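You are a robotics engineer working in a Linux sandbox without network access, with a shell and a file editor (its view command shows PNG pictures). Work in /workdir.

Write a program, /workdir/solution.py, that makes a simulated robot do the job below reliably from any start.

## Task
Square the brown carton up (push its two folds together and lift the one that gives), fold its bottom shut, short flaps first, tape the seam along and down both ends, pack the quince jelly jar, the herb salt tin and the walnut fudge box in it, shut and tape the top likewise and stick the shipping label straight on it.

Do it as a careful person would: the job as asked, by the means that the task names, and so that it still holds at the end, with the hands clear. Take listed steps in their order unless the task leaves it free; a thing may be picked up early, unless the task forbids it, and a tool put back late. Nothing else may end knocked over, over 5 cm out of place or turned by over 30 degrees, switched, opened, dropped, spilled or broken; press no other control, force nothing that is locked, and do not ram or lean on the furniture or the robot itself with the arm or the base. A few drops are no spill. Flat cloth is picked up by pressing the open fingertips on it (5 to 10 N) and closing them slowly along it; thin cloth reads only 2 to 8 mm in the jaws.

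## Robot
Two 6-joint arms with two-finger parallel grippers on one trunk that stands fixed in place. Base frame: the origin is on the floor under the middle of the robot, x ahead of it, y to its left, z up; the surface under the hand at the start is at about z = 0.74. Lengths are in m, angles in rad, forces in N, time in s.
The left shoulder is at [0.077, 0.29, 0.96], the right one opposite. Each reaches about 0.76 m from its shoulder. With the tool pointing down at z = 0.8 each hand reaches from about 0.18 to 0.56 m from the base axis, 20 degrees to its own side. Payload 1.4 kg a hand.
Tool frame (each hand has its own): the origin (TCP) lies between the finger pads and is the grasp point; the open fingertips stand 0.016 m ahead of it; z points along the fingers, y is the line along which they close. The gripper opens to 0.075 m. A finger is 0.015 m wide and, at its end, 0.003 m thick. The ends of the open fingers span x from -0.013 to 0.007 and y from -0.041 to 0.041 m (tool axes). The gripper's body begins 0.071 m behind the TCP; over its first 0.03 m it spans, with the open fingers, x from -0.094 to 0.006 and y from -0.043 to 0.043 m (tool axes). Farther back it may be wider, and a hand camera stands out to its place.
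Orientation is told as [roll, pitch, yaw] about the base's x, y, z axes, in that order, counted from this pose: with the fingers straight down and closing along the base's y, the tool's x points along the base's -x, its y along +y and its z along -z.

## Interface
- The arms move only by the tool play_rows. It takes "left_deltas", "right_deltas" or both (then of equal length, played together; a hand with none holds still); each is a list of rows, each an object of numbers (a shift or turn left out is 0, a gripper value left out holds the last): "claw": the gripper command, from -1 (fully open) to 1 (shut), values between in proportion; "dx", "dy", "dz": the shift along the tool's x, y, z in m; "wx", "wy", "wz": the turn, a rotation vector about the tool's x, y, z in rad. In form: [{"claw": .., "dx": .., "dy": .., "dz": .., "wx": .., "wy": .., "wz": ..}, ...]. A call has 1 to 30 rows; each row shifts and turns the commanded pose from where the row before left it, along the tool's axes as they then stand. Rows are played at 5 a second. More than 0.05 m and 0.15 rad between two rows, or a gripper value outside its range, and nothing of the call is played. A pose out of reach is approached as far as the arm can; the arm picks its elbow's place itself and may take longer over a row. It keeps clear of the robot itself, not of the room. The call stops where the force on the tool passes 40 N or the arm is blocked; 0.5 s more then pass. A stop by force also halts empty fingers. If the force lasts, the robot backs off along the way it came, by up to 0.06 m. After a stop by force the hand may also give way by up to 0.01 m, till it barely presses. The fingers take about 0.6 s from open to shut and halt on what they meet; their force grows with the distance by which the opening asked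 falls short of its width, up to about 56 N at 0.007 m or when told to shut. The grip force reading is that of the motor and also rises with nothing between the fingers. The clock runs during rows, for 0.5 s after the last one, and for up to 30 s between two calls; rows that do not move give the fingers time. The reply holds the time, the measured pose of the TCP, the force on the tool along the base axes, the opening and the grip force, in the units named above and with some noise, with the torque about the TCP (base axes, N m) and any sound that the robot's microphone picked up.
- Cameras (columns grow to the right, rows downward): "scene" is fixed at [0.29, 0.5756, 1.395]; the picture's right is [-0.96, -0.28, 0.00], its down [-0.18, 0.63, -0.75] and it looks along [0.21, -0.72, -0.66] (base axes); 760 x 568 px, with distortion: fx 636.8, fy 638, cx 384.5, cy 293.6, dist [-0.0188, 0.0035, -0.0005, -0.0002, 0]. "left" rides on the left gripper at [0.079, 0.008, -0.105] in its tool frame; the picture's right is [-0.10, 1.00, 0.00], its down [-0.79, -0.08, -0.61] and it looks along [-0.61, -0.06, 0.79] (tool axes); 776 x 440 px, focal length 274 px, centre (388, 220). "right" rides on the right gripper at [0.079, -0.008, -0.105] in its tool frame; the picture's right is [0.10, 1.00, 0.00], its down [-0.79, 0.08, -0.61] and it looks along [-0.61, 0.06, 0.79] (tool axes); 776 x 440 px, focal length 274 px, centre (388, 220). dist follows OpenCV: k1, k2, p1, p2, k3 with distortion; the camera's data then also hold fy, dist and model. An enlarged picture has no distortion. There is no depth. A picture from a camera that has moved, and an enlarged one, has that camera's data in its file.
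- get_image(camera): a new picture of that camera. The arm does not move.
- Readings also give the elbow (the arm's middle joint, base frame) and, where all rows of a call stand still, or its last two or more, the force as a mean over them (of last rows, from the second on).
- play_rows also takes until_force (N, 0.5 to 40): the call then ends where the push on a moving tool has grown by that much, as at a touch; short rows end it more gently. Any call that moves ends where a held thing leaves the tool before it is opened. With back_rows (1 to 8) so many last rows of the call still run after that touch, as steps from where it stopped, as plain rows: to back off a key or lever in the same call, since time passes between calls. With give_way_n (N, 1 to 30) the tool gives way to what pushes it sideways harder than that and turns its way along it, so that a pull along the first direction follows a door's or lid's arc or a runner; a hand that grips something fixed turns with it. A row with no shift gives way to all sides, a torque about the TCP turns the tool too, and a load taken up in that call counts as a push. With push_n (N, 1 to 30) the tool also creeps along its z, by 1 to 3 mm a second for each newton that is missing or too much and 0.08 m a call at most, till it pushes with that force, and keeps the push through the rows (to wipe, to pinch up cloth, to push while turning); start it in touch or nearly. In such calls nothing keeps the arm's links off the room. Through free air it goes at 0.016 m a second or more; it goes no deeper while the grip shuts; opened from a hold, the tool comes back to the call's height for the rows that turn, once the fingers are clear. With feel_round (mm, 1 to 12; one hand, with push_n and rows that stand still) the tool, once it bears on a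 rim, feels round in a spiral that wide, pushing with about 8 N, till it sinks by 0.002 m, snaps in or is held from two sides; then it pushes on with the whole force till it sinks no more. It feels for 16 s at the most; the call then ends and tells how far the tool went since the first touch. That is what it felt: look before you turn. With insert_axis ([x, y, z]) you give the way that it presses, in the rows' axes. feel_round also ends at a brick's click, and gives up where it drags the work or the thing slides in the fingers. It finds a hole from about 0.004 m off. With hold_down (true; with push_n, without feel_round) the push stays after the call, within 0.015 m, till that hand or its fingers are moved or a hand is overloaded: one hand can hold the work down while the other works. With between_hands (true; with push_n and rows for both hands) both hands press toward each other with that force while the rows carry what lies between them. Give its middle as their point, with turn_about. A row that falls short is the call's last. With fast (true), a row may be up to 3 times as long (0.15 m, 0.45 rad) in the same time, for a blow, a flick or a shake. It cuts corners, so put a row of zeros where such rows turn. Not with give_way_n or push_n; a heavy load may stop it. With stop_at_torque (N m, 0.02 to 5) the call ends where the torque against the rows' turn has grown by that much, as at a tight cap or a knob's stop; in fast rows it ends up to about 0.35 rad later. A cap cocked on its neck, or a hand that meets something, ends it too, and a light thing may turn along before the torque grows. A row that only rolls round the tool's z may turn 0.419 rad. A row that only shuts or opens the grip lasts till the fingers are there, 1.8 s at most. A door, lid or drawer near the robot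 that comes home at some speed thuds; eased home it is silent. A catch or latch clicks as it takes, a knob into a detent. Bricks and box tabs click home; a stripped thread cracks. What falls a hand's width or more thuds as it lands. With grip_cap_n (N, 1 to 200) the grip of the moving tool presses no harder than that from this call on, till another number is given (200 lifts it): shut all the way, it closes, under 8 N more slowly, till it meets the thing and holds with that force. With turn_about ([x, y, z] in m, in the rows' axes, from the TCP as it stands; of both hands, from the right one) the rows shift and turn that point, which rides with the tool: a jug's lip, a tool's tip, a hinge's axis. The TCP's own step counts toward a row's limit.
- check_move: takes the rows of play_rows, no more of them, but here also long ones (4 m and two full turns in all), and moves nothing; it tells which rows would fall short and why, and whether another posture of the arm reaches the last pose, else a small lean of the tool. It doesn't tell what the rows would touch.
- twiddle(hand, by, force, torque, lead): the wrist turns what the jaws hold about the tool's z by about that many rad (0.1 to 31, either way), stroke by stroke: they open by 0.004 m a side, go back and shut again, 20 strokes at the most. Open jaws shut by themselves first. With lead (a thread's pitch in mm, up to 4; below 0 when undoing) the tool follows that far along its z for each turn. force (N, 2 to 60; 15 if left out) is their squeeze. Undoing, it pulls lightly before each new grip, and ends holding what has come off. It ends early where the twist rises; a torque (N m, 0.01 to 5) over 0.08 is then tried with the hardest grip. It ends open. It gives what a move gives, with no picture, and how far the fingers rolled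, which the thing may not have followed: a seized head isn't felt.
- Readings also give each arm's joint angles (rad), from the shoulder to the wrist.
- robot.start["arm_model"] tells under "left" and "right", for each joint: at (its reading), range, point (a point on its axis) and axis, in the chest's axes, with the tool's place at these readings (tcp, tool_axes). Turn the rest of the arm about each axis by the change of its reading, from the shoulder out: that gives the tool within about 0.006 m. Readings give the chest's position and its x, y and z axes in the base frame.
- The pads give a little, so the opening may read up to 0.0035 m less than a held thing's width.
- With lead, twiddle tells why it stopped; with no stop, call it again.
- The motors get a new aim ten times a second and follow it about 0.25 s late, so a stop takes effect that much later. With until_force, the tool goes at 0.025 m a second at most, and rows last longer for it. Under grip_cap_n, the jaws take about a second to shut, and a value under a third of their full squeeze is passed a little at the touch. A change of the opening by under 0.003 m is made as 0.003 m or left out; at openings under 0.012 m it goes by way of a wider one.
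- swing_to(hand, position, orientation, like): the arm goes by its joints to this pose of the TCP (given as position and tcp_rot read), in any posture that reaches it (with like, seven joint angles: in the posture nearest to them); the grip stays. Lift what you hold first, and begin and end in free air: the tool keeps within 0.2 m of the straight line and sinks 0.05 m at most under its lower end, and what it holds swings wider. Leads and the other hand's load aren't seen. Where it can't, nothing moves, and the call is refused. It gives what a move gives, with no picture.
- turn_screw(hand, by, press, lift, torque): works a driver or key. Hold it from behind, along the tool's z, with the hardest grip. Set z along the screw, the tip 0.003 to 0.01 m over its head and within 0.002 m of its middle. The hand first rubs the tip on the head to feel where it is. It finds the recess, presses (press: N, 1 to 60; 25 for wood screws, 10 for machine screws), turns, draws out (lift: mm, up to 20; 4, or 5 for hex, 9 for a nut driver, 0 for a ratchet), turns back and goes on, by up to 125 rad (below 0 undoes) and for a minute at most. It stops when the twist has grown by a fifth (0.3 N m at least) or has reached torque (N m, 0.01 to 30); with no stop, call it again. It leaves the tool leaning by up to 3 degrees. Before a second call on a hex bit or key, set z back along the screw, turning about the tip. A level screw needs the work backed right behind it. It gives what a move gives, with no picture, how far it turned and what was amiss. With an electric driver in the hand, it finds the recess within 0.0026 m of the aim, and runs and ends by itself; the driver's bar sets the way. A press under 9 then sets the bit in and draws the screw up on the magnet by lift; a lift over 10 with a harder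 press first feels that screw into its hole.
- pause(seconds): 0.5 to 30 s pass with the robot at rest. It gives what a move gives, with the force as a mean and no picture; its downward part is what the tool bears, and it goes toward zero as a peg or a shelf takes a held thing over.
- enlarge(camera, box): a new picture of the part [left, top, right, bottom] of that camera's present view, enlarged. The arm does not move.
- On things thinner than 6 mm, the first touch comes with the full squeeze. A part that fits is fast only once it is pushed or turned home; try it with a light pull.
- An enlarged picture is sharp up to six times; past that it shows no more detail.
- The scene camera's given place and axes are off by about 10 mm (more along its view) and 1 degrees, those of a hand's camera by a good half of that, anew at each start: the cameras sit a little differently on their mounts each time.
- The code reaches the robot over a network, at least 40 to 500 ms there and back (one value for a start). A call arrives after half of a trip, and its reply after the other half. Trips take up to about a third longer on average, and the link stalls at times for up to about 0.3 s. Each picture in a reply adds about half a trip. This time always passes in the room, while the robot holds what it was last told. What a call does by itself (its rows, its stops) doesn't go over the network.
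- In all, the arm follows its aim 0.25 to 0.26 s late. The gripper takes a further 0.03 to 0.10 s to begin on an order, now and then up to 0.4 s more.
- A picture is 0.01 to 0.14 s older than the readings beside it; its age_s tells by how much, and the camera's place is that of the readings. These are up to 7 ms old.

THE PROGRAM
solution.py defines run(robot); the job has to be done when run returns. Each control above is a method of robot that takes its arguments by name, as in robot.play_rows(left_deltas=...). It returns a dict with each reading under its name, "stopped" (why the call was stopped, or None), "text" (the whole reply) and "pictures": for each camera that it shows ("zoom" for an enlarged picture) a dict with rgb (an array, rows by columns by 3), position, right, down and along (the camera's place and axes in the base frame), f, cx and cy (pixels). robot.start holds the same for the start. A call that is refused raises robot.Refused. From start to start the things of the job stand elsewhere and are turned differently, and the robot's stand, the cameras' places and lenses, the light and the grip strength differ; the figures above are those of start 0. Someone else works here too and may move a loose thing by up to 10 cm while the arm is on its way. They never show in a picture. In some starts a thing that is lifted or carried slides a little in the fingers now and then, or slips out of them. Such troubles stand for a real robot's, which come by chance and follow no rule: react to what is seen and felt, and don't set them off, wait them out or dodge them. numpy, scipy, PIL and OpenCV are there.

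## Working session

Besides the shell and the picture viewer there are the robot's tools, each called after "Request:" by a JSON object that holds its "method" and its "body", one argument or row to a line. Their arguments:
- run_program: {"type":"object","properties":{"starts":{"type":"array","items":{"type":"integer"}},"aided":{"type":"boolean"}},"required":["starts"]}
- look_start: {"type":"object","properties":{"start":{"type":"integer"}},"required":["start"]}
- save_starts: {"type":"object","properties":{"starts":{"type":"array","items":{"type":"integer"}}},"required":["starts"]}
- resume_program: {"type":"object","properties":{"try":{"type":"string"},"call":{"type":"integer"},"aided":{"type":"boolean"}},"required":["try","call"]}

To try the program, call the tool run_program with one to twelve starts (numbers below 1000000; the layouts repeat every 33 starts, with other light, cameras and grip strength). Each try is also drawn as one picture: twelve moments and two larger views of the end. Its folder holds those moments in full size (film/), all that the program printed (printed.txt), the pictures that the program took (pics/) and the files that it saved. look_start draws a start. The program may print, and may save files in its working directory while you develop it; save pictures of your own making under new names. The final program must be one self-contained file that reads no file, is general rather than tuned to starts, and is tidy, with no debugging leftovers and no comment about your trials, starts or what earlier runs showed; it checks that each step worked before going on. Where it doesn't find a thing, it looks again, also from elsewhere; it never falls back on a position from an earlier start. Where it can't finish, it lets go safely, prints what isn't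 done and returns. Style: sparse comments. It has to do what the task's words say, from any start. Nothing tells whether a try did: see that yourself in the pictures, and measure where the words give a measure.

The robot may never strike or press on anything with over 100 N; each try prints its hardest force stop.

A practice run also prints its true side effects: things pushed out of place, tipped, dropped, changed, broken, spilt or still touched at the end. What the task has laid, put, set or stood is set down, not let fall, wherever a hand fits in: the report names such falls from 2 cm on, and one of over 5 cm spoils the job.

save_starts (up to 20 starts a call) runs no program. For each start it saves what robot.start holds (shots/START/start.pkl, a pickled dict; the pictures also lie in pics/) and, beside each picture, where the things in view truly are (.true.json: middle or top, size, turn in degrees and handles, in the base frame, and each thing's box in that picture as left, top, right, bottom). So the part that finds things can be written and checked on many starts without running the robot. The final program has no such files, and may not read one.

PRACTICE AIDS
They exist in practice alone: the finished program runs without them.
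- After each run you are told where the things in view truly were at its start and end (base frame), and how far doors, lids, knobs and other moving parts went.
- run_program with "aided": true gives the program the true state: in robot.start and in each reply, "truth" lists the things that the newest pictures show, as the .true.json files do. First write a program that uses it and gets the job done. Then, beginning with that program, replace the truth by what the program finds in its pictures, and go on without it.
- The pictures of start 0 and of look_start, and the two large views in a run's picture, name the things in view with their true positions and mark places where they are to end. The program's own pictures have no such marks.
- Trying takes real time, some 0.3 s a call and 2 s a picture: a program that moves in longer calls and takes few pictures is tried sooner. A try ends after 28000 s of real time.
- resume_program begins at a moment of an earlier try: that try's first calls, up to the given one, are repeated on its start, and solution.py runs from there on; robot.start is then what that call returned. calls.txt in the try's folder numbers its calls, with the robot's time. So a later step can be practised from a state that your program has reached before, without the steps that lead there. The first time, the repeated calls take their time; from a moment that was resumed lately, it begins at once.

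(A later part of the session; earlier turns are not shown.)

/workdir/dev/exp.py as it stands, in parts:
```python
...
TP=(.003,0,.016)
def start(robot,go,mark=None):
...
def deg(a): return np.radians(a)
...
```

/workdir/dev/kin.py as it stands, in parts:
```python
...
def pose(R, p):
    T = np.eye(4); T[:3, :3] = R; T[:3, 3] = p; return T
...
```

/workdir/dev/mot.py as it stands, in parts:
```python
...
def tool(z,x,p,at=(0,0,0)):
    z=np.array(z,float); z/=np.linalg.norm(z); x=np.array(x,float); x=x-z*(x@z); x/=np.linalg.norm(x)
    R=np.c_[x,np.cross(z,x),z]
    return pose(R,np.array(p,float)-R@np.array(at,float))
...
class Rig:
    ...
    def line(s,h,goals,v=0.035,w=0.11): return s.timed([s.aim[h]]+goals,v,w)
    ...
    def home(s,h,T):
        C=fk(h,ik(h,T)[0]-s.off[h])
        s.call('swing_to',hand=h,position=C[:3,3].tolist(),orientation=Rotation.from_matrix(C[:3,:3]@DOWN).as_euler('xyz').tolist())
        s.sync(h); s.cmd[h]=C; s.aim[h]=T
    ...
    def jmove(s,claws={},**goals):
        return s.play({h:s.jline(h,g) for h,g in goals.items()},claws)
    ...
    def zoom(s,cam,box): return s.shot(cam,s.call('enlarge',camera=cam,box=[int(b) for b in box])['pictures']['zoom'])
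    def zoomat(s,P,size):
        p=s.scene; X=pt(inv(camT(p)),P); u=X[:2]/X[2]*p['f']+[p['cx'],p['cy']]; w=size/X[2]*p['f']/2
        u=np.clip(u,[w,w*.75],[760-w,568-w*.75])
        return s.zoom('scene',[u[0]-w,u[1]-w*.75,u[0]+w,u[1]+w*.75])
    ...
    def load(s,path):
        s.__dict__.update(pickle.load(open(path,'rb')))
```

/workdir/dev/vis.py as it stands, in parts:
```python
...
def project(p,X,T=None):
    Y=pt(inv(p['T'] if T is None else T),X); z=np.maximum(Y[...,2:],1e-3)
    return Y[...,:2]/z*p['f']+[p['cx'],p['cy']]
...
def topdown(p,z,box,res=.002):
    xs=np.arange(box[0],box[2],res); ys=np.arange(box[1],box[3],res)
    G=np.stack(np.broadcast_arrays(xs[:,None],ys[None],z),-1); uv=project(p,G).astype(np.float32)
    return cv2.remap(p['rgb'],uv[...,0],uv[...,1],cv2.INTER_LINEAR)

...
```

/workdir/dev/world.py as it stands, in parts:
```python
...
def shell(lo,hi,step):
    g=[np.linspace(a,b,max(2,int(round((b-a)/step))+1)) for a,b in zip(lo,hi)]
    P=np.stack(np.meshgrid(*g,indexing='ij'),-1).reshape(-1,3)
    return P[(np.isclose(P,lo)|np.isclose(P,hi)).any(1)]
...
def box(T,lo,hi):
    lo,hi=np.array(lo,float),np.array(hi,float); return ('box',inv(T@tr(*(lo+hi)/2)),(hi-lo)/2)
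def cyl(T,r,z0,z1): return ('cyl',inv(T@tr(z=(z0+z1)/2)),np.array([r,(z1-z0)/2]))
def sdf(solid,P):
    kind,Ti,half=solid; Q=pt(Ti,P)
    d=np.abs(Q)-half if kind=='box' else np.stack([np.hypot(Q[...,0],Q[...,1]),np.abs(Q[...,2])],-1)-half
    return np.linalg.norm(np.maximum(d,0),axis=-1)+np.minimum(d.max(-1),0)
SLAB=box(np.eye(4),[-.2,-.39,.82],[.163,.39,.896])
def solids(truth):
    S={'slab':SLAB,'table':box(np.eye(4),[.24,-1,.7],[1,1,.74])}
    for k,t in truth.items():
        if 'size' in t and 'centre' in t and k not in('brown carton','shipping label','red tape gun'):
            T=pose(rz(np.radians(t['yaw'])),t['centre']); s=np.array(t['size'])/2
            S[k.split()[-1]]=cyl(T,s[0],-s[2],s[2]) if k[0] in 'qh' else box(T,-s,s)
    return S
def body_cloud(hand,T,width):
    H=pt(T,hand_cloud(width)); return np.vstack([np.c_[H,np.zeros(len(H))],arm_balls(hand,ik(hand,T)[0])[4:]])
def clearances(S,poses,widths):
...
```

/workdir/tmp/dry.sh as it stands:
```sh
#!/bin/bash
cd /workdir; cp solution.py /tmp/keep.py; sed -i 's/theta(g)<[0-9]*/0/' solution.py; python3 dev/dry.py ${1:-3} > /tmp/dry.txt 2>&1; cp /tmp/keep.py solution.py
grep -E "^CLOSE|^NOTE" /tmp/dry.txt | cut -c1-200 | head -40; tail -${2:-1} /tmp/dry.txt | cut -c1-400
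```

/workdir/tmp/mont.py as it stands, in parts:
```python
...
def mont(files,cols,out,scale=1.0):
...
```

View /workdir/tmp/a.png

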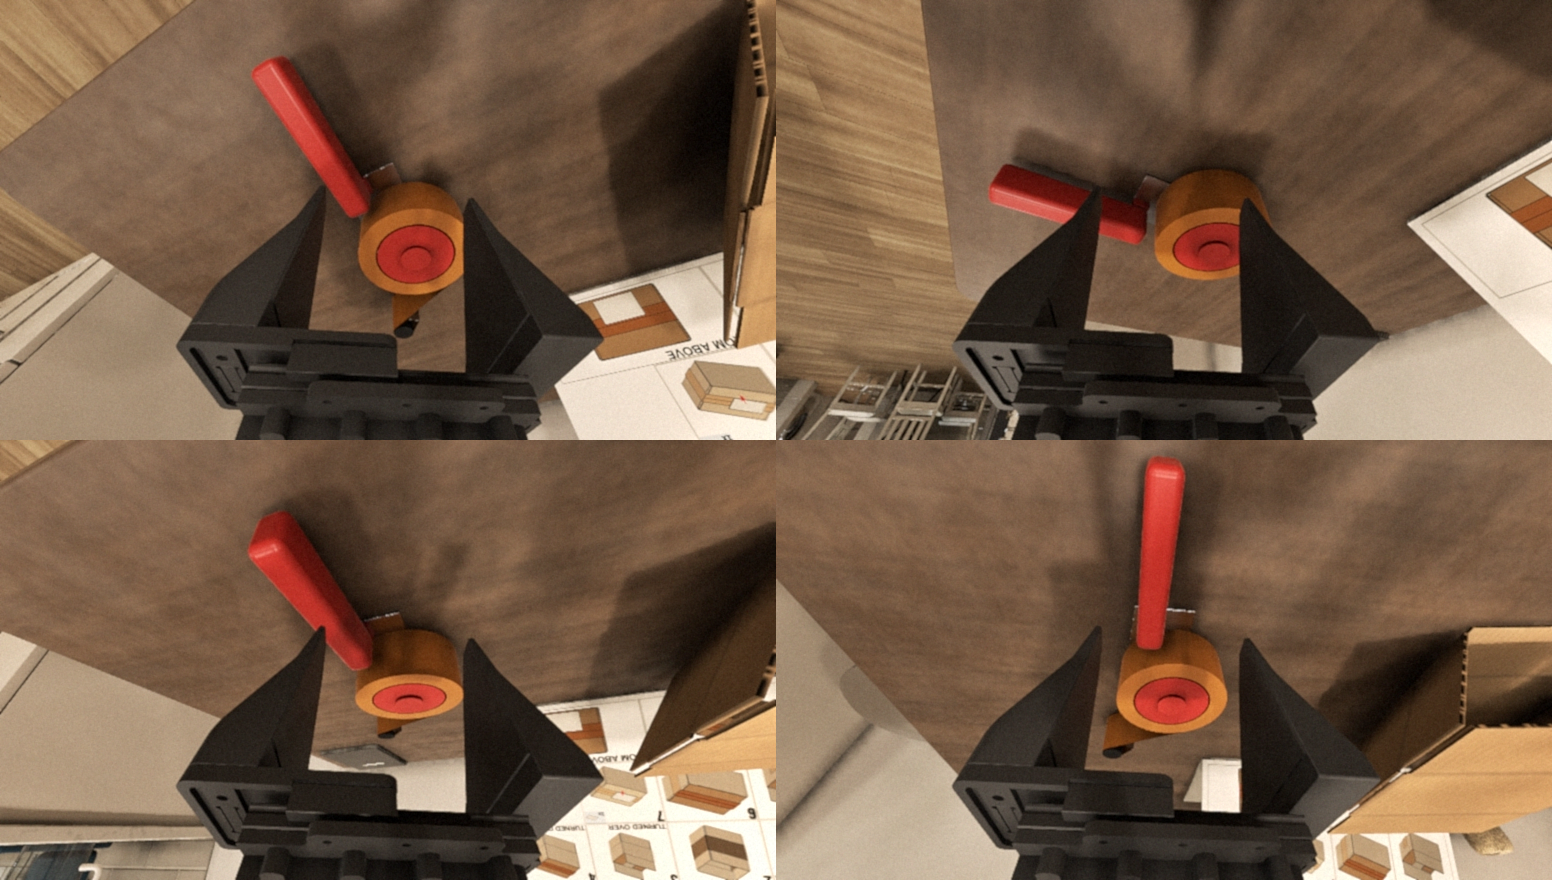

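```bash
cd /workdir
cat >> dev/exp.py <<'E'

MOUNT={h:pose(np.linalg.svd(np.array([[s*.1,1,0],[-.79,s*.08,-.61],[-.61,s*.06,.79]]).T)[0]@np.linalg.svd(np.array([[s*.1,1,0],[-.79,s*.08,-.61],[-.61,s*.06,.79]]).T)[2],[.079,-s*.008,-.105]) for h,s in SIDE.items()}
def viewpose(g,h,target,d,dist,S={}):
    d=np.array(d,float); d/=np.linalg.norm(d); best=(-9,None); S=dict(solids(g.truth),**S)
    for u in (-.5,0,.5):
      for v in (-.5,-.3):
        B=tool([u,v,1],[1,0,0],[0,0,0])[:3,:3]
        for a in np.arange(0,6.28,.3):
            T=pose(tool(d,[.3,.5,.1],[0,0,0])[:3,:3]@rz(a)@B.T,target-d*dist)@inv(g.mnt[h]@MOUNT[h])
            m=ik(h,T)[1]
            if m<.08: continue
            c=min(min(clearances(S,{h:T},{h:.075}).values()),pt(T,TP)[2]-.76)
            sc=min(m,.4)+min(c,.03)*20-abs(u)*.2
            if c>.012 and sc>best[0]: best=(sc,T)
    return best[1]
def closeup(g,h,target,size):
    p=g.pic(h); u=project(p,target); w=size/np.linalg.norm(target-p['T'][:3,3])*p['f']/2
    u=np.clip(u,[w,w*.75],[776-w,440-w*.75]); return g.zoom(h,[u[0]-w,u[1]-w*.75,u[0]+w,u[1]+w*.75])
E
cat > solution.py <<'E'
import sys; sys.path.insert(0,'/workdir/dev')
from exp import *
def run(robot): start(robot,go)
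def go(g):
    g.home('right',pose(DOWN,[.33,-.35,.95]))
    g.solids={'gun':box(tr(.464,-.54,.74),[-.155,-.065,0],[.155,.065,.058])}
    G=np.array([.555,-.565,.77])
    for d,dist in (([.1,0,-1],.2),([.3,-.8,-.8],.2),([.3,.8,-.8],.2),([.2,1,-.45],.22),([-.15,-.5,-1],.2),([.8,.7,-.5],.24)):
        T=viewpose(g,'right',G,d,dist,g.solids); print('NOTE',d,T is not None and ik('right',T))
        if T is not None:
            g.jmove(right=tr(0,0,.03)@T) if ik('right',tr(0,0,.03)@T)[1]>0 else 0
            g.jmove(right=T); closeup(g,'right',G,.22)
    g.home('right',pose(DOWN,[.33,-.2,.95])); g.zoomat(G,.3)
E
bash tmp/dry.sh
```

```text
NOTE [0.1, 0, -1] (array([-0.2673,  0.958 ,  0.9977,  1.0489,  1.7376, -1.6982]), np.float64(0.36082864288353433))
NOTE [0.3, -0.8, -0.8] (array([-0.4303,  0.7527,  1.3142,  0.5665,  1.9585,  0.9944]), np.float64(0.7263130111354554))
NOTE [0.3, 0.8, -0.8] (array([-0.663 ,  0.8746,  1.2144,  0.5595,  0.8016, -1.8303]), np.float64(0.22872732583274136))
NOTE [0.2, 1, -0.45] False
NOTE [-0.15, -0.5, -1] (array([-0.5349,  0.7853,  1.3453,  0.3713,  1.7308,  1.686 ]), np.float64(0.3729928467277994))
NOTE [0.8, 0.7, -0.5] (array([-0.8447,  0.8483,  1.2184,  0.936 ,  0.6271, -1.7587]), np.float64(0.3002943535138751))
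dry ok 40.7
```

Request:
{"method": "run_program", "body": {
  "starts": [3],
  "aided": true
}}

```text
start 3: the program ran to its end; ended at 44 s after 24 calls; force stops 0; side effects: none; picture: runs/032_start3/film.png
truly, at the start (base frame, m): brown carton middle [0.445, -0.167, 0.742], turned -90.0 degrees; quince jelly jar middle [0.446, 0.01, 0.777], turned -90.0 degrees; brown carton inside top [0.398, -0.167, 0.816], turned -90.0 degrees; herb salt tin middle [0.446, 0.11, 0.77], turned -90.0 degrees; walnut fudge box middle [0.317, 0.093, 0.758], turned 64.0 degrees; shipping label middle [0.559, 0.05, 0.815], turned -90.0 degrees; brown carton left bottom flap middle [0.359, -0.135, 0.748], turned to 0.0 degrees (shut 90.0, open 0.0); brown carton front bottom flap middle [0.355, -0.167, 0.742], turned to 0.0 degrees (shut 90.0, open 0.0); brown carton left wall middle [0.445, -0.135, 0.748], turned to 2.0 degrees (shut 90.0, open 0.0); brown carton back bottom flap middle [0.355, -0.312, 0.751], turned to 0.0 degrees (shut 90.0, open 0.0); brown carton right bottom flap middle [0.359, -0.345, 0.744], turned to -0.0 degrees (shut 90.0, open 0.0); brown carton back wall middle [0.445, -0.312, 0.751], turned to 178.0 degrees (shut 90.0, open 0.0); brown carton left top flap middle [0.532, -0.135, 0.748], turned to 0.0 degrees (shut 90.0, open 0.0); brown carton front top flap middle [0.536, -0.167, 0.742], turned to 0.0 degrees (shut 90.0, open 0.0); brown carton right wall middle [0.445, -0.345, 0.744], turned to 2.0 degrees (shut 90.0, open 0.0); label stand middle [0.589, 0.05, 0.777], turned -90.0 degrees
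truly, at the end (base frame, m): brown carton middle [0.445, -0.167, 0.742], turned -90.0 degrees; quince jelly jar middle [0.446, 0.01, 0.777], turned -90.0 degrees; brown carton inside top [0.398, -0.167, 0.816], turned -90.0 degrees; herb salt tin middle [0.446, 0.11, 0.77], turned -90.0 degrees; walnut fudge box middle [0.317, 0.093, 0.758], turned 64.0 degrees; shipping label middle [0.559, 0.05, 0.815], turned -90.0 degrees; brown carton front bottom flap middle [0.355, -0.167, 0.742], turned to 0.0 degrees (shut 90.0, open 0.0); brown carton left bottom flap middle [0.359, -0.135, 0.748], turned to 0.0 degrees (shut 90.0, open 0.0); brown carton back bottom flap middle [0.355, -0.312, 0.751], turned to 0.0 degrees (shut 90.0, open 0.0); brown carton left wall middle [0.445, -0.135, 0.748], turned to 2.0 degrees (shut 90.0, open 0.0); brown carton right bottom flap middle [0.359, -0.345, 0.744], turned to -0.0 degrees (shut 90.0, open 0.0); brown carton back wall middle [0.445, -0.312, 0.751], turned to 178.0 degrees (shut 90.0, open 0.0); brown carton right wall middle [0.445, -0.345, 0.744], turned to 2.0 degrees (shut 90.0, open 0.0); brown carton left top flap middle [0.532, -0.135, 0.748], turned to 0.0 degrees (shut 90.0, open 0.0); brown carton front top flap middle [0.536, -0.167, 0.742], turned to 0.0 degrees (shut 90.0, open 0.0); brown carton back top flap middle [0.535, -0.312, 0.751], turned to 0.0 degrees (shut 90.0, open 0.0)
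truly, parts that move: brown carton left bottom flap turns from 90 (shut) to 0 (open) degrees: 0 at the start, 0 to 0 on the way, 0 at the end; brown carton front bottom flap turns from 90 (shut) to 0 (open) degrees: 0 at the start, 0 to 0 on the way, 0 at the end; brown carton left wall turns from 90 (shut) to 0 (open) degrees: 2 at the start, 2 to 2 on the way, 2 at the end; brown carton back bottom flap turns from 90 (shut) to 0 (open) degrees: 0 at the start, 0 to 0 on the way, 0 at the end; brown carton right bottom flap turns from 90 (shut) to 0 (open) degrees: -0 at the start, -0 to -0 on the way, -0 at the end; brown carton back wall turns from 90 (shut) to 0 (open) degrees: 178 at the start, 178 to 178 on the way, 178 at the end; brown carton left top flap turns from 90 (shut) to 0 (open) degrees: 0 at the start, 0 to 0 on the way, 0 at the end; brown carton front top flap turns from 90 (shut) to 0 (open) degrees: 0 at the start, 0 to 0 on the way, 0 at the end
NOTE [0.1, 0, -1] (array([-0.2673,  0.958 ,  0.9977,  1.0489,  1.7376, -1.6982]), np.float64(0.36082864288353433))
NOTE [0.3, -0.8, -0.8] (array([-0.4303,  0.7527,  1.3142,  0.5665,  1.9585,  0.9944]), np.float64(0.7263130111354554))
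NOTE [0.3, 0.8, -0.8] (array([-0.663 ,  0.8746,  1.2144,  0.5595,  0.8016, -1.8303]), np.float64(0.22872732583274136))
NOTE [0.2, 1, -0.45] False
NOTE [-0.15, -0.5, -1] (array([-0.5349,  0.7853,  1.3453,  0.3713,  1.7308,  1.686 ]), np.float64(0.3729928467277994))
NOTE [0.8, 0.7, -0.5] (array([-0.8447,  0.8483,  1.2184,  0.936 ,  0.6271, -1.7587]), np.float64(0.3002943535138751))
```

```bash
cd /workdir; python3 - <<'E'
import pickle,cv2,numpy as np,sys
sys.path.insert(0,'tmp'); from mont import mont
log,sh=pickle.load(open('/workdir/runs/032_start3/log.pkl','rb'))
R=[p for p in sh if p['f']>300]
print([p['rgb'].shape for p in R])
mont([(255*(p['rgb'][...,::-1]/255.)**.7).astype(np.uint8) for p in R],3,'tmp/a.png',.75)
E
```

```text
[(440, 776, 3), (440, 776, 3), (440, 776, 3), (440, 776, 3), (440, 776, 3), (568, 760, 3)]
```

View /workdir/tmp/a.png

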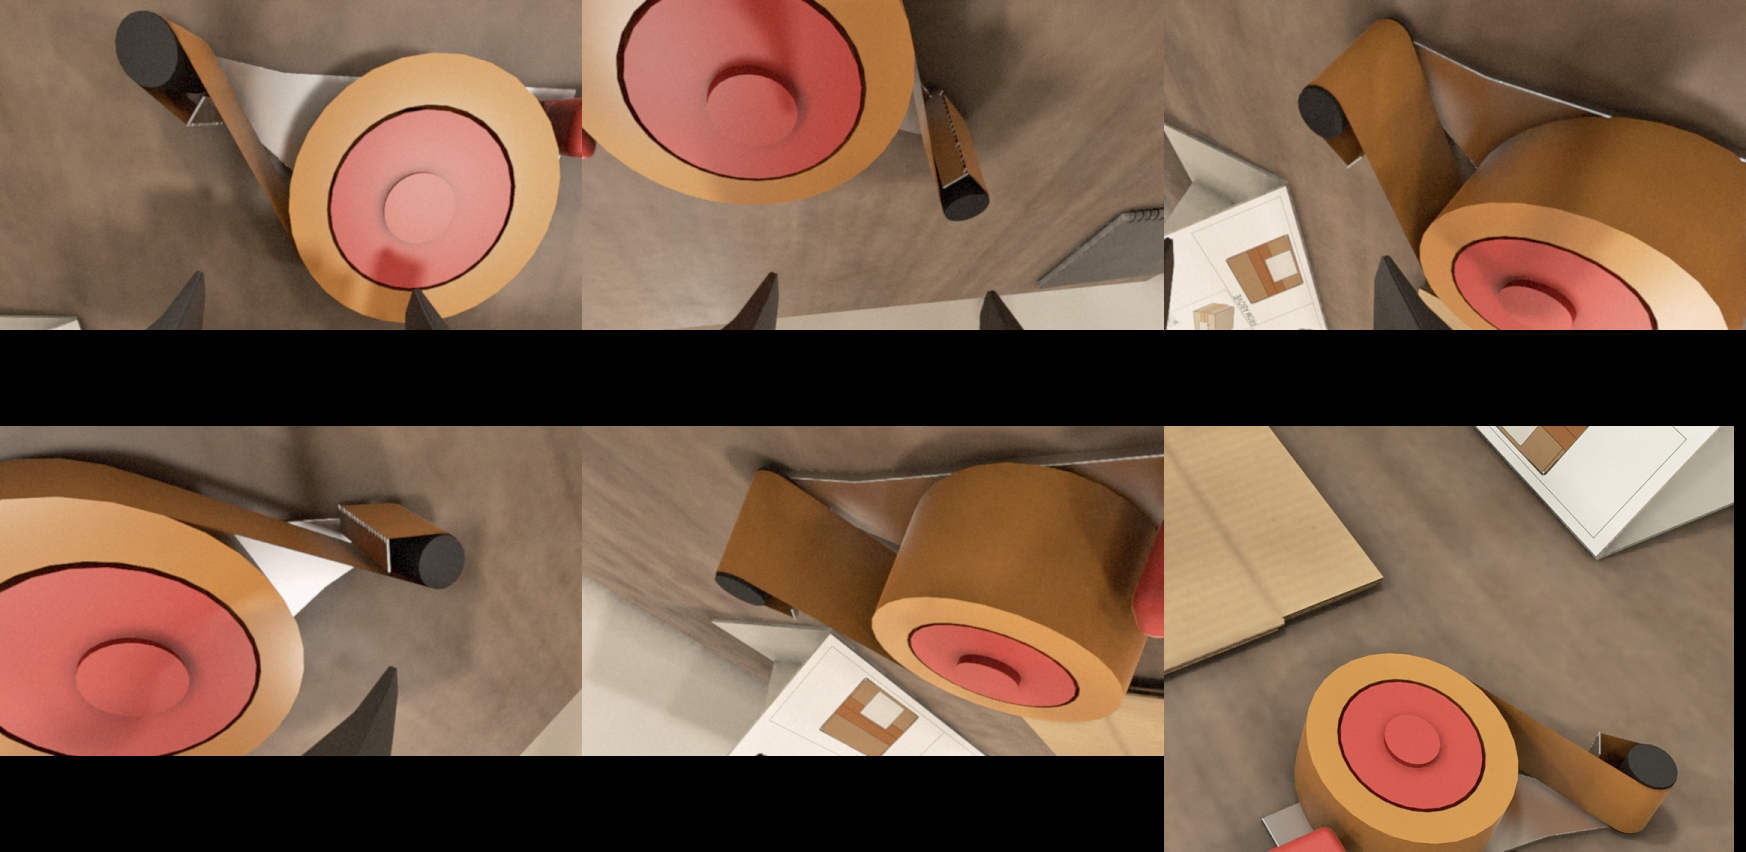

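```bash
cd /workdir; cat > tmp/g1.py <<'E'
import sys; sys.path[:0]=['/workdir/dev','/workdir/tmp']
from exp import *; from mont import mont
log,sh=pickle.load(open('/workdir/runs/032_start3/log.pkl','rb'))
def top(p,z,b=(.46,-.63,.64,-.46),res=.0003):
    im=(255*(topdown(p,z,b,res)[...,::-1]/255.)**.7).astype(np.uint8); im=np.ascontiguousarray(im.transpose(1,0,2)[::-1])
    for x in np.arange(np.ceil(b[0]*50)/50,b[2],.02):
        u=int((x-b[0])/res); cv2.line(im,(u,0),(u,im.shape[0]),(255,255,0),1); cv2.putText(im,f'{(x-.464)*1000:.0f}',(u+2,12),0,.4,(255,255,255),1)
    for y in np.arange(np.ceil(b[1]*50)/50,b[3],.02):
        v=im.shape[0]-1-int((y-b[1])/res); cv2.line(im,(0,v),(im.shape[1],v),(255,255,0),1); cv2.putText(im,f'{(y+.54)*1000:.0f}',(2,v-2),0,.4,(255,255,255),1)
    return im
R=[p for p in sh if p['f']>300]; W=[p for p in sh if p['f']<300]
mont([top(R[0],.794),top(R[3],.794),top(R[1],.794),top(R[0],.743),top(W[0],.782,(.29,-.66,.65,-.42),.0006),top(W[0],.743,(.29,-.66,.65,-.42),.0006)],3,'tmp/a.png')
E
python3 tmp/g1.py
```

```text
(no output)
```

View /workdir/tmp/a.png

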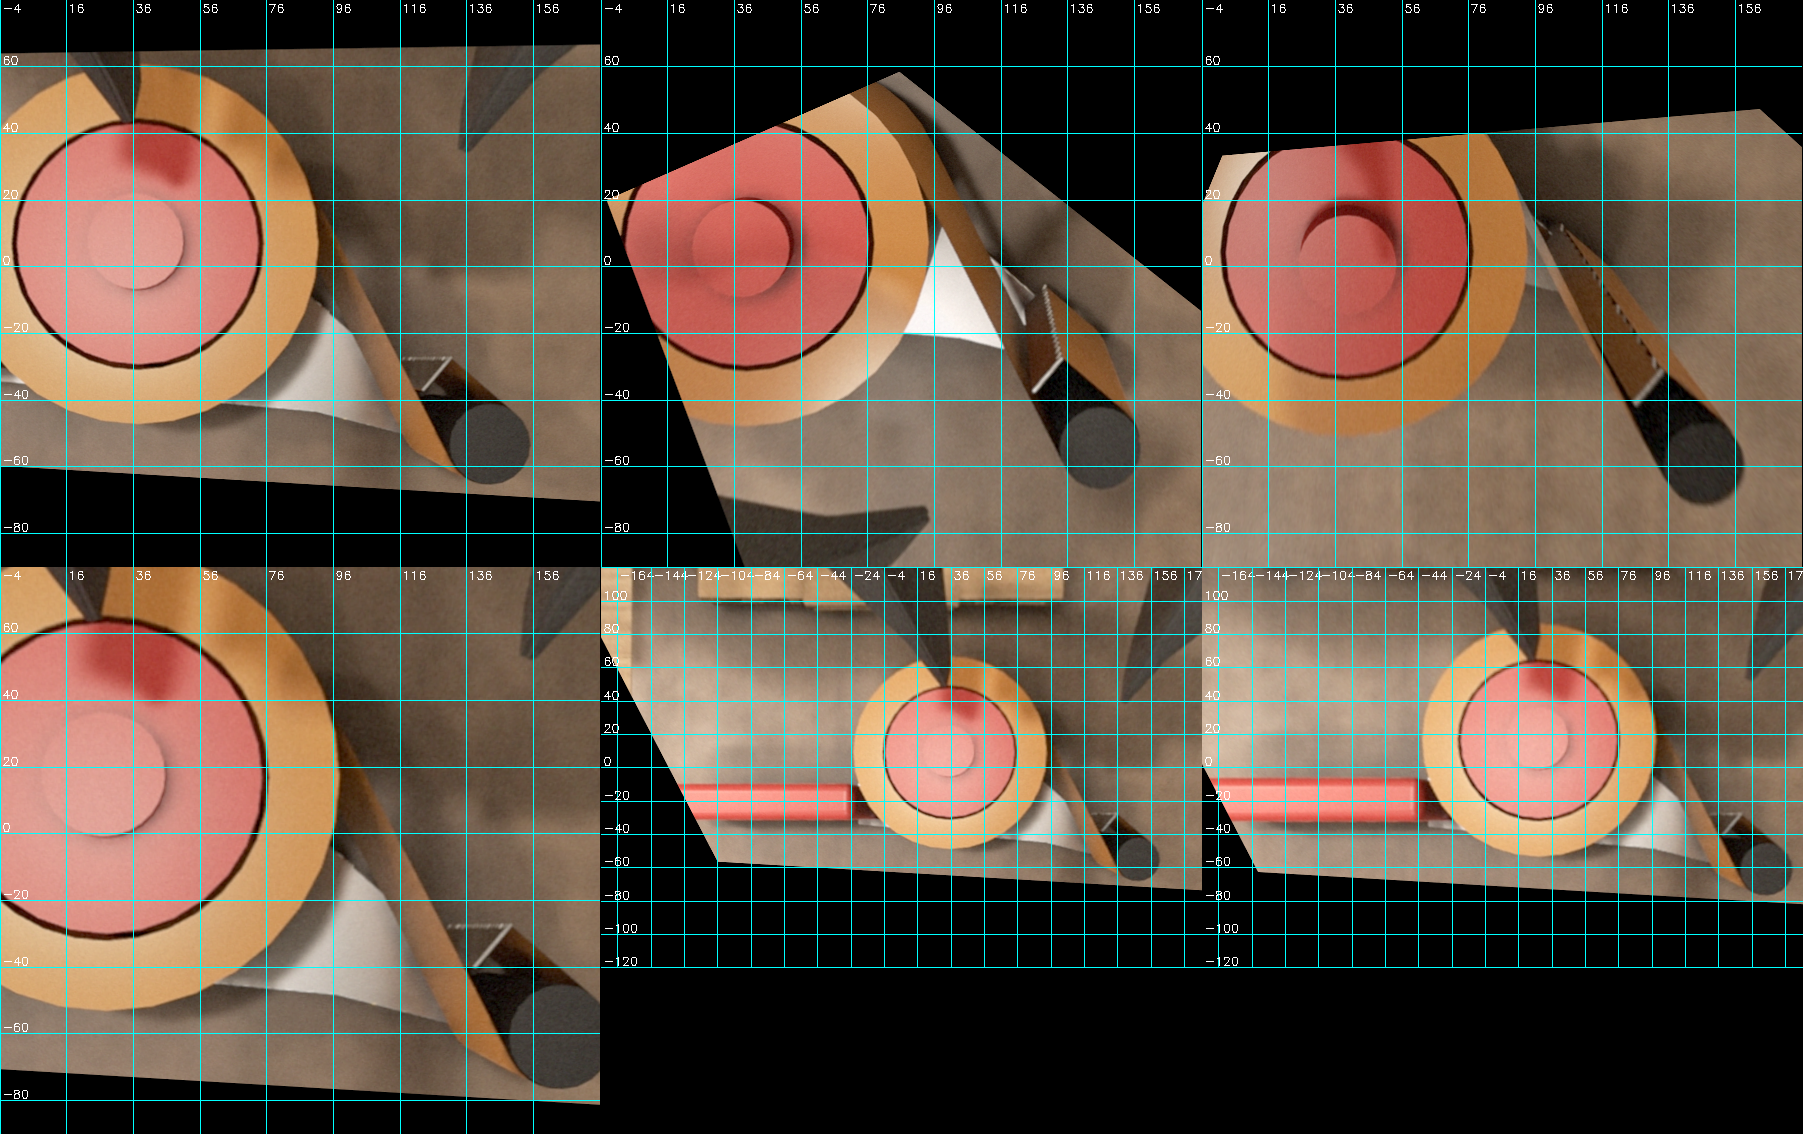

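```bash
cd /workdir
cat > dev/gun.py <<'E'
from exp import *
ROLLER=np.array([.1415,-.0505,.029])
def gun_solids(G): return {'roll':cyl(G@tr(.037,.0075),.0545,0,.058),'roller':cyl(G@tr(.1415,-.0505),.012,0,.056),'handle':box(G,[-.1535,-.028,.014],[-.03,-.006,.044]),'plate':box(G,[-.045,-.045,0],[.135,-.01,.003])}
_a=np.linspace(0,2*np.pi,16,endpoint=False)
GUN=np.vstack([[[.037+.0545*np.cos(t),.0075+.0545*np.sin(t),z] for t in _a for z in (0,.029,.058)],[[.1415+.012*np.cos(t),-.0505+.012*np.sin(t),z] for t in _a[::2] for z in (0,.029,.056)],shell([-.1535,-.028,.014],[-.03,-.006,.044],.025)])
def gun_at(B,s,z,gam,side=0):
    """B: frame on the carton's top, x along the pull; roller axis at (s,z); gam: handle's elevation."""
    c,n=np.cos(deg(gam)),np.sin(deg(gam)); X=np.array([-c,0,-n]); Y=np.array([-n,0,c]); R=np.c_[X,Y,np.cross(X,Y)]
    return B@pose(R,np.array([s,side,z])-R@ROLLER)
def grasp(xg,tau,flip=1): return tool([np.sin(deg(tau)),0,-np.cos(deg(tau))],[-flip,0,0],[xg,-.017,.008],TP)
E
cat > tmp/s2.py <<'E'
import sys; sys.path[:0]=['/workdir/dev','/workdir/tmp']
from gun import *
L=.1085+.012
def path(g0,g1): return [(-L,-.05,g0),(-L,0,g0),(-.1,.012,g0),(0,.012,(g0+g1)/2),(.1,.012,g1),(L,0,g1),(L,-.07,g1),(L,-.07,g1+25)]
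out=[]
for tau in (0,15,30,45):
 for xg in (-.06,):
  H=grasp(xg,tau)
  for yaw in (90,105,120,135,150,165,180,195):
   for x in (.4,.44,.48,.52):
    for y in (-.3,-.25,-.2,-.15,-.1,-.05):
      m=9;c=9
      for top in (.923,.853):
        B=pose(rz(deg(yaw)),[x,y,top])
        for s,z,gm in path(78,30):
            G=gun_at(B,s,z,gm); m=min(m,ik('right',G@H)[1])
            if m<.03: break
            P=body_cloud('right',G@H,.022); c=min(c,(sdf(SLAB,P[:,:3])-P[:,3]).min(),sdf(SLAB,pt(G,GUN)).min())
        if m<.03: break
      if m>.03 and c>.005: out.append((tau,yaw,x,y,round(m,2),round(c*1000)))
import itertools
for k,v in itertools.groupby(out,lambda o:o[:2]): print(k,' '.join(f'({o[2]},{o[3]}|{o[4]},{o[5]})' for o in v))
E
python3 tmp/s2.py
```

```text
(no output)
```

```bash
cd /workdir; cat > tmp/s3.py <<'E'
import sys; sys.path[:0]=['/workdir/dev','/workdir/tmp']
from gun import *
L=.1085+.012
def path(g0,g1): return [(-L,-.05,g0),(-L,0,g0),(0,.012,(g0+g1)/2),(L,0,g1),(L,-.07,g1),(L,-.07,g1+25)]
for tau,yaw,x,y in ((0,135,.45,-.15),(30,135,.45,-.15),(30,170,.48,-.15),(45,150,.45,-.2)):
    print(tau,yaw,x,y)
    for s,z,gm in path(78,30):
        T=gun_at(pose(rz(deg(yaw)),[x,y,.853]),s,z,gm)@grasp(-.06,tau); q,m=ik('right',T); print('  ',T[:3,3].round(2),T[:3,2].round(2),T[:3,0].round(2),q.round(2),round(m,2))
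E
python3 tmp/s3.py
```

```text
0 135 0.45 -0.15
   [ 0.53 -0.23  1.  ] [0.71 0.71 0.  ] [-0.15  0.15  0.98] [-0.14  0.59  2.28 -1.29  0.65  2.93] -0.87
   [ 0.53 -0.23  1.05] [0.71 0.71 0.  ] [-0.15  0.15  0.98] [-0.14  0.41  2.25 -1.1   0.65  2.93] -0.87
   [ 0.39 -0.08  1.05] [0.71 0.71 0.  ] [-0.42  0.42  0.81] [ 0.34  0.06  2.76 -1.25  1.12  2.51] -0.45
   [0.26 0.05 0.98] [0.71 0.71 0.  ] [-0.61  0.61  0.5 ] [ 1.08  0.36  2.85 -1.63  1.87  2.09] -0.1
   [0.26 0.05 0.91] [0.71 0.71 0.  ] [-0.61  0.61  0.5 ] [ 1.08  0.85  2.78 -2.06  1.87  2.09] -0.52
   [ 0.31 -0.    0.96] [0.71 0.71 0.  ] [-0.41  0.41  0.82] [ 0.84  0.58  2.87 -1.88  1.62  2.53] -0.47
30 135 0.45 -0.15
   [ 0.53 -0.22  1.01] [ 0.69  0.54 -0.49] [0.23 0.48 0.85] [-0.1   0.18  2.11 -0.07  0.92  2.46] -0.4
   [ 0.53 -0.22  1.06] [ 0.69  0.54 -0.49] [0.23 0.48 0.85] [-0.1   0.11  1.98  0.14  0.92  2.46] -0.4
   [ 0.39 -0.08  1.05] [ 0.82  0.4  -0.4 ] [-0.01  0.71  0.7 ] [ 0.57 -0.38  2.54 -0.17  1.67  2.49] -0.43
   [0.25 0.05 0.99] [ 0.92  0.31 -0.25] [-0.18  0.88  0.43] [ 1.39  0.03  2.58 -0.55  2.58  2.46] -0.4
   [0.25 0.05 0.92] [ 0.92  0.31 -0.25] [-0.18  0.88  0.43] [ 1.39  0.35  2.65 -0.95  2.58  2.46] -0.4
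   [0.3  0.   0.97] [ 0.82  0.41 -0.41] [0.   0.7  0.71] [ 1.08 -0.12  2.72 -0.52  2.13  2.74] -0.69
30 170 0.48 -0.15
   [ 0.59 -0.16  1.01] [ 0.25  0.83 -0.49] [-0.09  0.52  0.85] [-0.05  0.81  1.07  0.86  0.56  1.8 ] 0.26
   [ 0.59 -0.16  1.06] [ 0.25  0.83 -0.49] [-0.09  0.52  0.85] [-0.05  0.82  0.85  1.06  0.56  1.8 ] 0.24
   [ 0.39 -0.13  1.05] [ 0.44  0.8  -0.4 ] [-0.41  0.58  0.7 ] [ 0.05 -0.15  2.31  0.12  0.68  1.86] 0.2
   [ 0.2  -0.1   0.99] [ 0.58  0.78 -0.25] [-0.65  0.62  0.43] [ 0.57 -1.3   3.12  0.02  1.22  1.94] -0.07
   [ 0.2  -0.1   0.92] [ 0.58  0.78 -0.25] [-0.65  0.62  0.43] [ 0.57 -2.43  3.38  0.89  1.22  1.94] -0.9
   [ 0.27 -0.11  0.97] [ 0.43  0.8  -0.41] [-0.4   0.58  0.71] [ 0.21 -0.51  2.91 -0.22  0.8   2.01] 0.05
45 150 0.45 -0.2
   [ 0.55 -0.25  1.02] [ 0.48  0.54 -0.69] [0.23 0.69 0.69] [-0.17  0.39  1.58  0.67  0.91  2.01] 0.04
   [ 0.55 -0.25  1.07] [ 0.48  0.54 -0.69] [0.23 0.69 0.69] [-0.17  0.37  1.4   0.86  0.91  2.01] 0.04
   [ 0.37 -0.15  1.06] [ 0.71  0.4  -0.57] [-0.01  0.82  0.57] [ 0.26 -0.53  2.42  0.31  1.36  2.2 ] -0.14
   [ 0.21 -0.05  0.99] [ 0.88  0.31 -0.35] [-0.18  0.92  0.35] [ 1.53 -0.59  2.79  0.17  2.63  2.69] -0.63
   [ 0.21 -0.05  0.92] [ 0.88  0.31 -0.35] [-0.18  0.92  0.35] [ 1.53 -0.24  2.99 -0.37  2.63  2.69] -0.63
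   [ 0.27 -0.09  0.97] [ 0.7   0.41 -0.58] [0.   0.82 0.58] [ 0.88 -0.76  2.82  0.16  1.85  2.57] -0.51
```

```bash
cd /workdir; cat > tmp/s2.py <<'E'
import sys; sys.path[:0]=['/workdir/dev','/workdir/tmp']
from gun import *
L=.1085+.012
def path(g0,g1): return [(L,-.065,g1),(-L,-.045,g0),(-L,0,g0),(-.1,.012,g0),(0,.012,(g0+g1)/2),(.1,.012,g1),(L,0,g1),(L,-.065,g1+20)]
out=[]
for flip in (1,-1):
 for tau in (0,25,50):
  H=grasp(-.06 if tau else -.078,tau,flip)
  for yaw in range(0,360,15):
   for x in (.36,.4,.44,.48,.52,.56):
    for y in (-.35,-.3,-.25,-.2,-.15,-.1,-.05):
      m=9;c=9
      for top in (.853,.923):
        B=pose(rz(deg(yaw)),[x,y,top])
        for s,z,gm in path(78,30):
            G=gun_at(B,s,z,gm); m=min(m,ik('right',G@H)[1])
            if m<.03: break
            P=body_cloud('right',G@H,.022); c=min(c,(sdf(SLAB,P[:,:3])-P[:,3]).min(),sdf(SLAB,pt(G,GUN)).min())
        if m<.03: break
      if m>.03 and c>.005: out.append((flip,tau,yaw,x,y,round(m,2),round(c*1000)))
import itertools
for k,v in itertools.groupby(out,lambda o:o[:3]):
    v=list(v); print(k,len(v),' '.join(f'({o[3]},{o[4]}|{o[5]},{o[6]})' for o in sorted(v,key=lambda o:-o[5])[:5]))
E
time python3 tmp/s2.py
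```

```text
(-1, 0, 45) 5 (0.4,-0.35|0.17,62) (0.36,-0.35|0.13,43) (0.4,-0.3|0.1,62) (0.44,-0.35|0.09,68) (0.36,-0.3|0.06,43)
(-1, 0, 60) 13 (0.48,-0.35|0.39,87) (0.44,-0.35|0.29,100) (0.44,-0.3|0.27,85) (0.4,-0.35|0.19,73) (0.4,-0.3|0.18,69)
(-1, 0, 75) 23 (0.52,-0.35|0.6,107) (0.56,-0.35|0.59,95) (0.52,-0.3|0.52,93) (0.48,-0.35|0.48,117) (0.48,-0.3|0.43,105)
(-1, 0, 90) 33 (0.56,-0.25|0.63,102) (0.52,-0.2|0.57,96) (0.52,-0.25|0.55,112) (0.56,-0.3|0.51,115) (0.48,-0.25|0.48,87)
(-1, 0, 105) 37 (0.52,-0.1|0.64,60) (0.56,-0.15|0.6,89) (0.48,-0.1|0.58,33) (0.52,-0.15|0.54,58) (0.48,-0.15|0.48,31)
(-1, 0, 120) 18 (0.56,-0.05|0.58,42) (0.52,-0.05|0.54,20) (0.48,-0.05|0.5,14) (0.44,-0.05|0.48,14) (0.56,-0.1|0.44,40)
(-1, 0, 135) 7 (0.56,-0.05|0.3,17) (0.52,-0.05|0.27,14) (0.48,-0.05|0.24,14) (0.56,-0.1|0.18,16) (0.52,-0.1|0.14,14)
(-1, 0, 150) 1 (0.56,-0.05|0.05,14)
(-1, 25, 75) 4 (0.44,-0.35|0.23,115) (0.4,-0.35|0.2,109) (0.36,-0.35|0.18,92) (0.48,-0.35|0.11,103)
(-1, 25, 90) 16 (0.56,-0.35|0.47,120) (0.52,-0.35|0.42,130) (0.48,-0.35|0.37,139) (0.52,-0.3|0.36,117) (0.44,-0.35|0.31,123)
(-1, 25, 105) 24 (0.52,-0.35|0.58,104) (0.56,-0.3|0.56,133) (0.56,-0.25|0.51,128) (0.48,-0.35|0.5,85) (0.52,-0.3|0.5,109)
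(-1, 25, 120) 28 (0.52,-0.25|0.61,61) (0.52,-0.2|0.55,61) (0.48,-0.3|0.51,47) (0.48,-0.25|0.51,47) (0.52,-0.15|0.51,62)
(-1, 25, 135) 16 (0.48,-0.15|0.58,15) (0.48,-0.1|0.56,15) (0.48,-0.05|0.55,15) (0.48,-0.2|0.49,15) (0.52,-0.1|0.42,45)
(-1, 25, 150) 1 (0.52,-0.1|0.05,26)
(-1, 50, 105) 1 (0.44,-0.35|0.14,57)
(-1, 50, 120) 4 (0.4,-0.35|0.16,23) (0.44,-0.3|0.14,23) (0.44,-0.25|0.14,23) (0.4,-0.3|0.06,23)
(-1, 50, 135) 6 (0.4,-0.25|0.18,14) (0.4,-0.2|0.13,14) (0.4,-0.3|0.08,14) (0.44,-0.2|0.06,16) (0.44,-0.15|0.05,16)
(-1, 50, 150) 3 (0.4,-0.15|0.1,6) (0.4,-0.2|0.06,6) (0.4,-0.1|0.06,6)
real	0m3.275s
user	0m3.402s
sys	0m0.042s
```

```bash
cd /workdir; cat > tmp/s2.py <<'E'
import sys; sys.path[:0]=['/workdir/dev','/workdir/tmp']
from gun import *
from scipy.spatial.distance import cdist
L=.1085+.012
def path(g0,g1): return [(L,-.065,g1),(-L,-.045,g0),(-L,0,g0),(-.1,.012,g0),(-.05,.012,g0*.75+g1*.25),(0,.012,(g0+g1)/2),(.05,.012,g0*.25+g1*.75),(.1,.012,g1),(L,0,g1),(L,-.065,g1+20)]
out=[]
for yaw in range(90,151,15):
 for x in (.40,.44,.48,.52):
  for y in (-.3,-.25,-.2,-.15,-.1):
   best=(-1,)
   for tau in (0,15,30,45):
      H=grasp(-.06 if tau>20 else -.075,tau,-1); m=9;c=9; R={}
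      for top in (.853,.923):
        B=pose(rz(deg(yaw)),[x,y,top]); R[top]=[]
        for s,z,gm in path(78,30):
            G=gun_at(B,s,z,gm); m=min(m,ik('right',G@H)[1])
            if m<.1: break
            P=np.vstack([body_cloud('right',G@H,.022)[::2],np.c_[pt(G,GUN),GUN[:,0]*0]]); c=min(c,(sdf(SLAB,P[:,:3])-P[:,3]).min()); R[top].append(P)
        if m<.1: break
      if m<.1 or c<.012: continue
      res=[]
      for top in R:
        B=pose(rz(deg(yaw)),[x,y,top]); P=np.vstack(R[top]); b=(-1,)
        for s in (-.04,.03):
          for be in (25,45,65):
            for ti in (20,40,60):
              for ro in (0,):
                z=np.array([-np.cos(deg(be))*np.cos(deg(ti)),np.sin(deg(be))*np.cos(deg(ti)),-np.sin(deg(ti))])
                T=B@tool(z,[0,0,-1],[s,-.052,0],TP)@rot(rz(ro)); ml=ik('left',T)[1]
                if ml<.1: continue
                Q=body_cloud('left',T,0)[::2]; d=(cdist(Q[:,:3],P[:,:3])-Q[:,3:]-P[:,3]).min(); sc=min(ml/20,d)
                if sc>b[0]: b=(round(sc,3),s,be,ti,round(ml,2),round(d*1000))
        res.append(b)
      sc=min(m/20,c,res[0][0],res[1][0])
      if sc>best[0]: best=(round(sc,3),yaw,x,y,tau,round(m,2),round(c*1000),res)
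   if best[0]>.008: print(str(best).replace('np.float64',''))
E
time python3 tmp/s2.py
```

```text
((0.012), 120, 0.44, -0.3, 15, (0.3), 19, [((0.012), 0.03, 25, 20, (0.43), 12), ((0.012), 0.03, 25, 20, (0.34), 12)])
((0.01), 135, 0.4, -0.3, 45, (0.19), 20, [((0.025), 0.03, 45, 20, (0.76), 25), ((0.025), 0.03, 45, 20, (0.65), 25)])
((0.015), 135, 0.4, -0.25, 45, (0.3), 20, [((0.025), 0.03, 45, 20, (0.78), 25), ((0.025), 0.03, 45, 20, (0.78), 25)])
((0.016), 135, 0.4, -0.2, 45, (0.33), 20, [((0.025), 0.03, 45, 20, (0.72), 25), ((0.025), 0.03, 45, 20, (0.72), 25)])
((0.015), 135, 0.4, -0.15, 45, (0.3), 20, [((0.025), 0.03, 45, 20, (0.64), 25), ((0.025), 0.03, 45, 20, (0.64), 25)])
((0.009), 135, 0.4, -0.1, 45, (0.18), 20, [((0.022), 0.03, 45, 20, (0.55), 22), ((0.011), 0.03, 65, 20, (0.33), 11)])
((0.011), 135, 0.44, -0.2, 45, (0.22), 20, [((0.025), 0.03, 45, 20, (0.67), 25), ((0.025), 0.03, 45, 20, (0.67), 25)])
((0.011), 135, 0.44, -0.15, 45, (0.22), 20, [((0.025), 0.03, 45, 20, (0.6), 25), ((0.025), 0.03, 45, 20, (0.6), 25)])
((0.009), 135, 0.48, -0.25, 15, (0.17), 23, [((0.024), 0.03, 45, 20, (0.48), 25), ((0.018), 0.03, 45, 20, (0.37), 25)])
((0.017), 135, 0.48, -0.2, 15, (0.34), 23, [((0.025), 0.03, 45, 20, (0.63), 25), ((0.025), 0.03, 45, 20, (0.63), 25)])
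((0.022), 135, 0.48, -0.15, 15, (0.44), 23, [((0.025), 0.03, 45, 20, (0.56), 25), ((0.025), 0.03, 45, 20, (0.56), 25)])
((0.023), 135, 0.48, -0.1, 15, (0.54), 23, [((0.025), 0.03, 45, 20, (0.49), 25), ((0.025), 0.03, 45, 20, (0.49), 25)])
((0.011), 135, 0.52, -0.25, 15, (0.23), 37, [((0.012), 0.03, 25, 20, (0.57), 12), ((0.012), 0.03, 25, 20, (0.48), 12)])
((0.014), 135, 0.52, -0.2, 15, (0.33), 37, [((0.02), 0.03, 45, 20, (0.39), 25), ((0.014), 0.03, 45, 20, (0.28), 25)])
((0.021), 135, 0.52, -0.15, 15, (0.43), 37, [((0.025), 0.03, 45, 20, (0.54), 25), ((0.024), 0.03, 45, 20, (0.48), 25)])
((0.018), 135, 0.52, -0.1, 15, (0.53), 38, [((0.024), 0.03, 45, 20, (0.47), 25), ((0.018), 0.03, 45, 20, (0.47), 18)])
((0.009), 150, 0.52, -0.15, 15, (0.18), 23, [((0.025), 0.03, 45, 20, (0.81), 25), ((0.025), 0.03, 45, 20, (0.81), 25)])
((0.015), 150, 0.52, -0.1, 15, (0.29), 23, [((0.025), 0.03, 45, 20, (0.72), 25), ((0.025), 0.03, 45, 20, (0.72), 25)])
real	0m5.452s
user	0m4.370s
sys	0m1.086s
```

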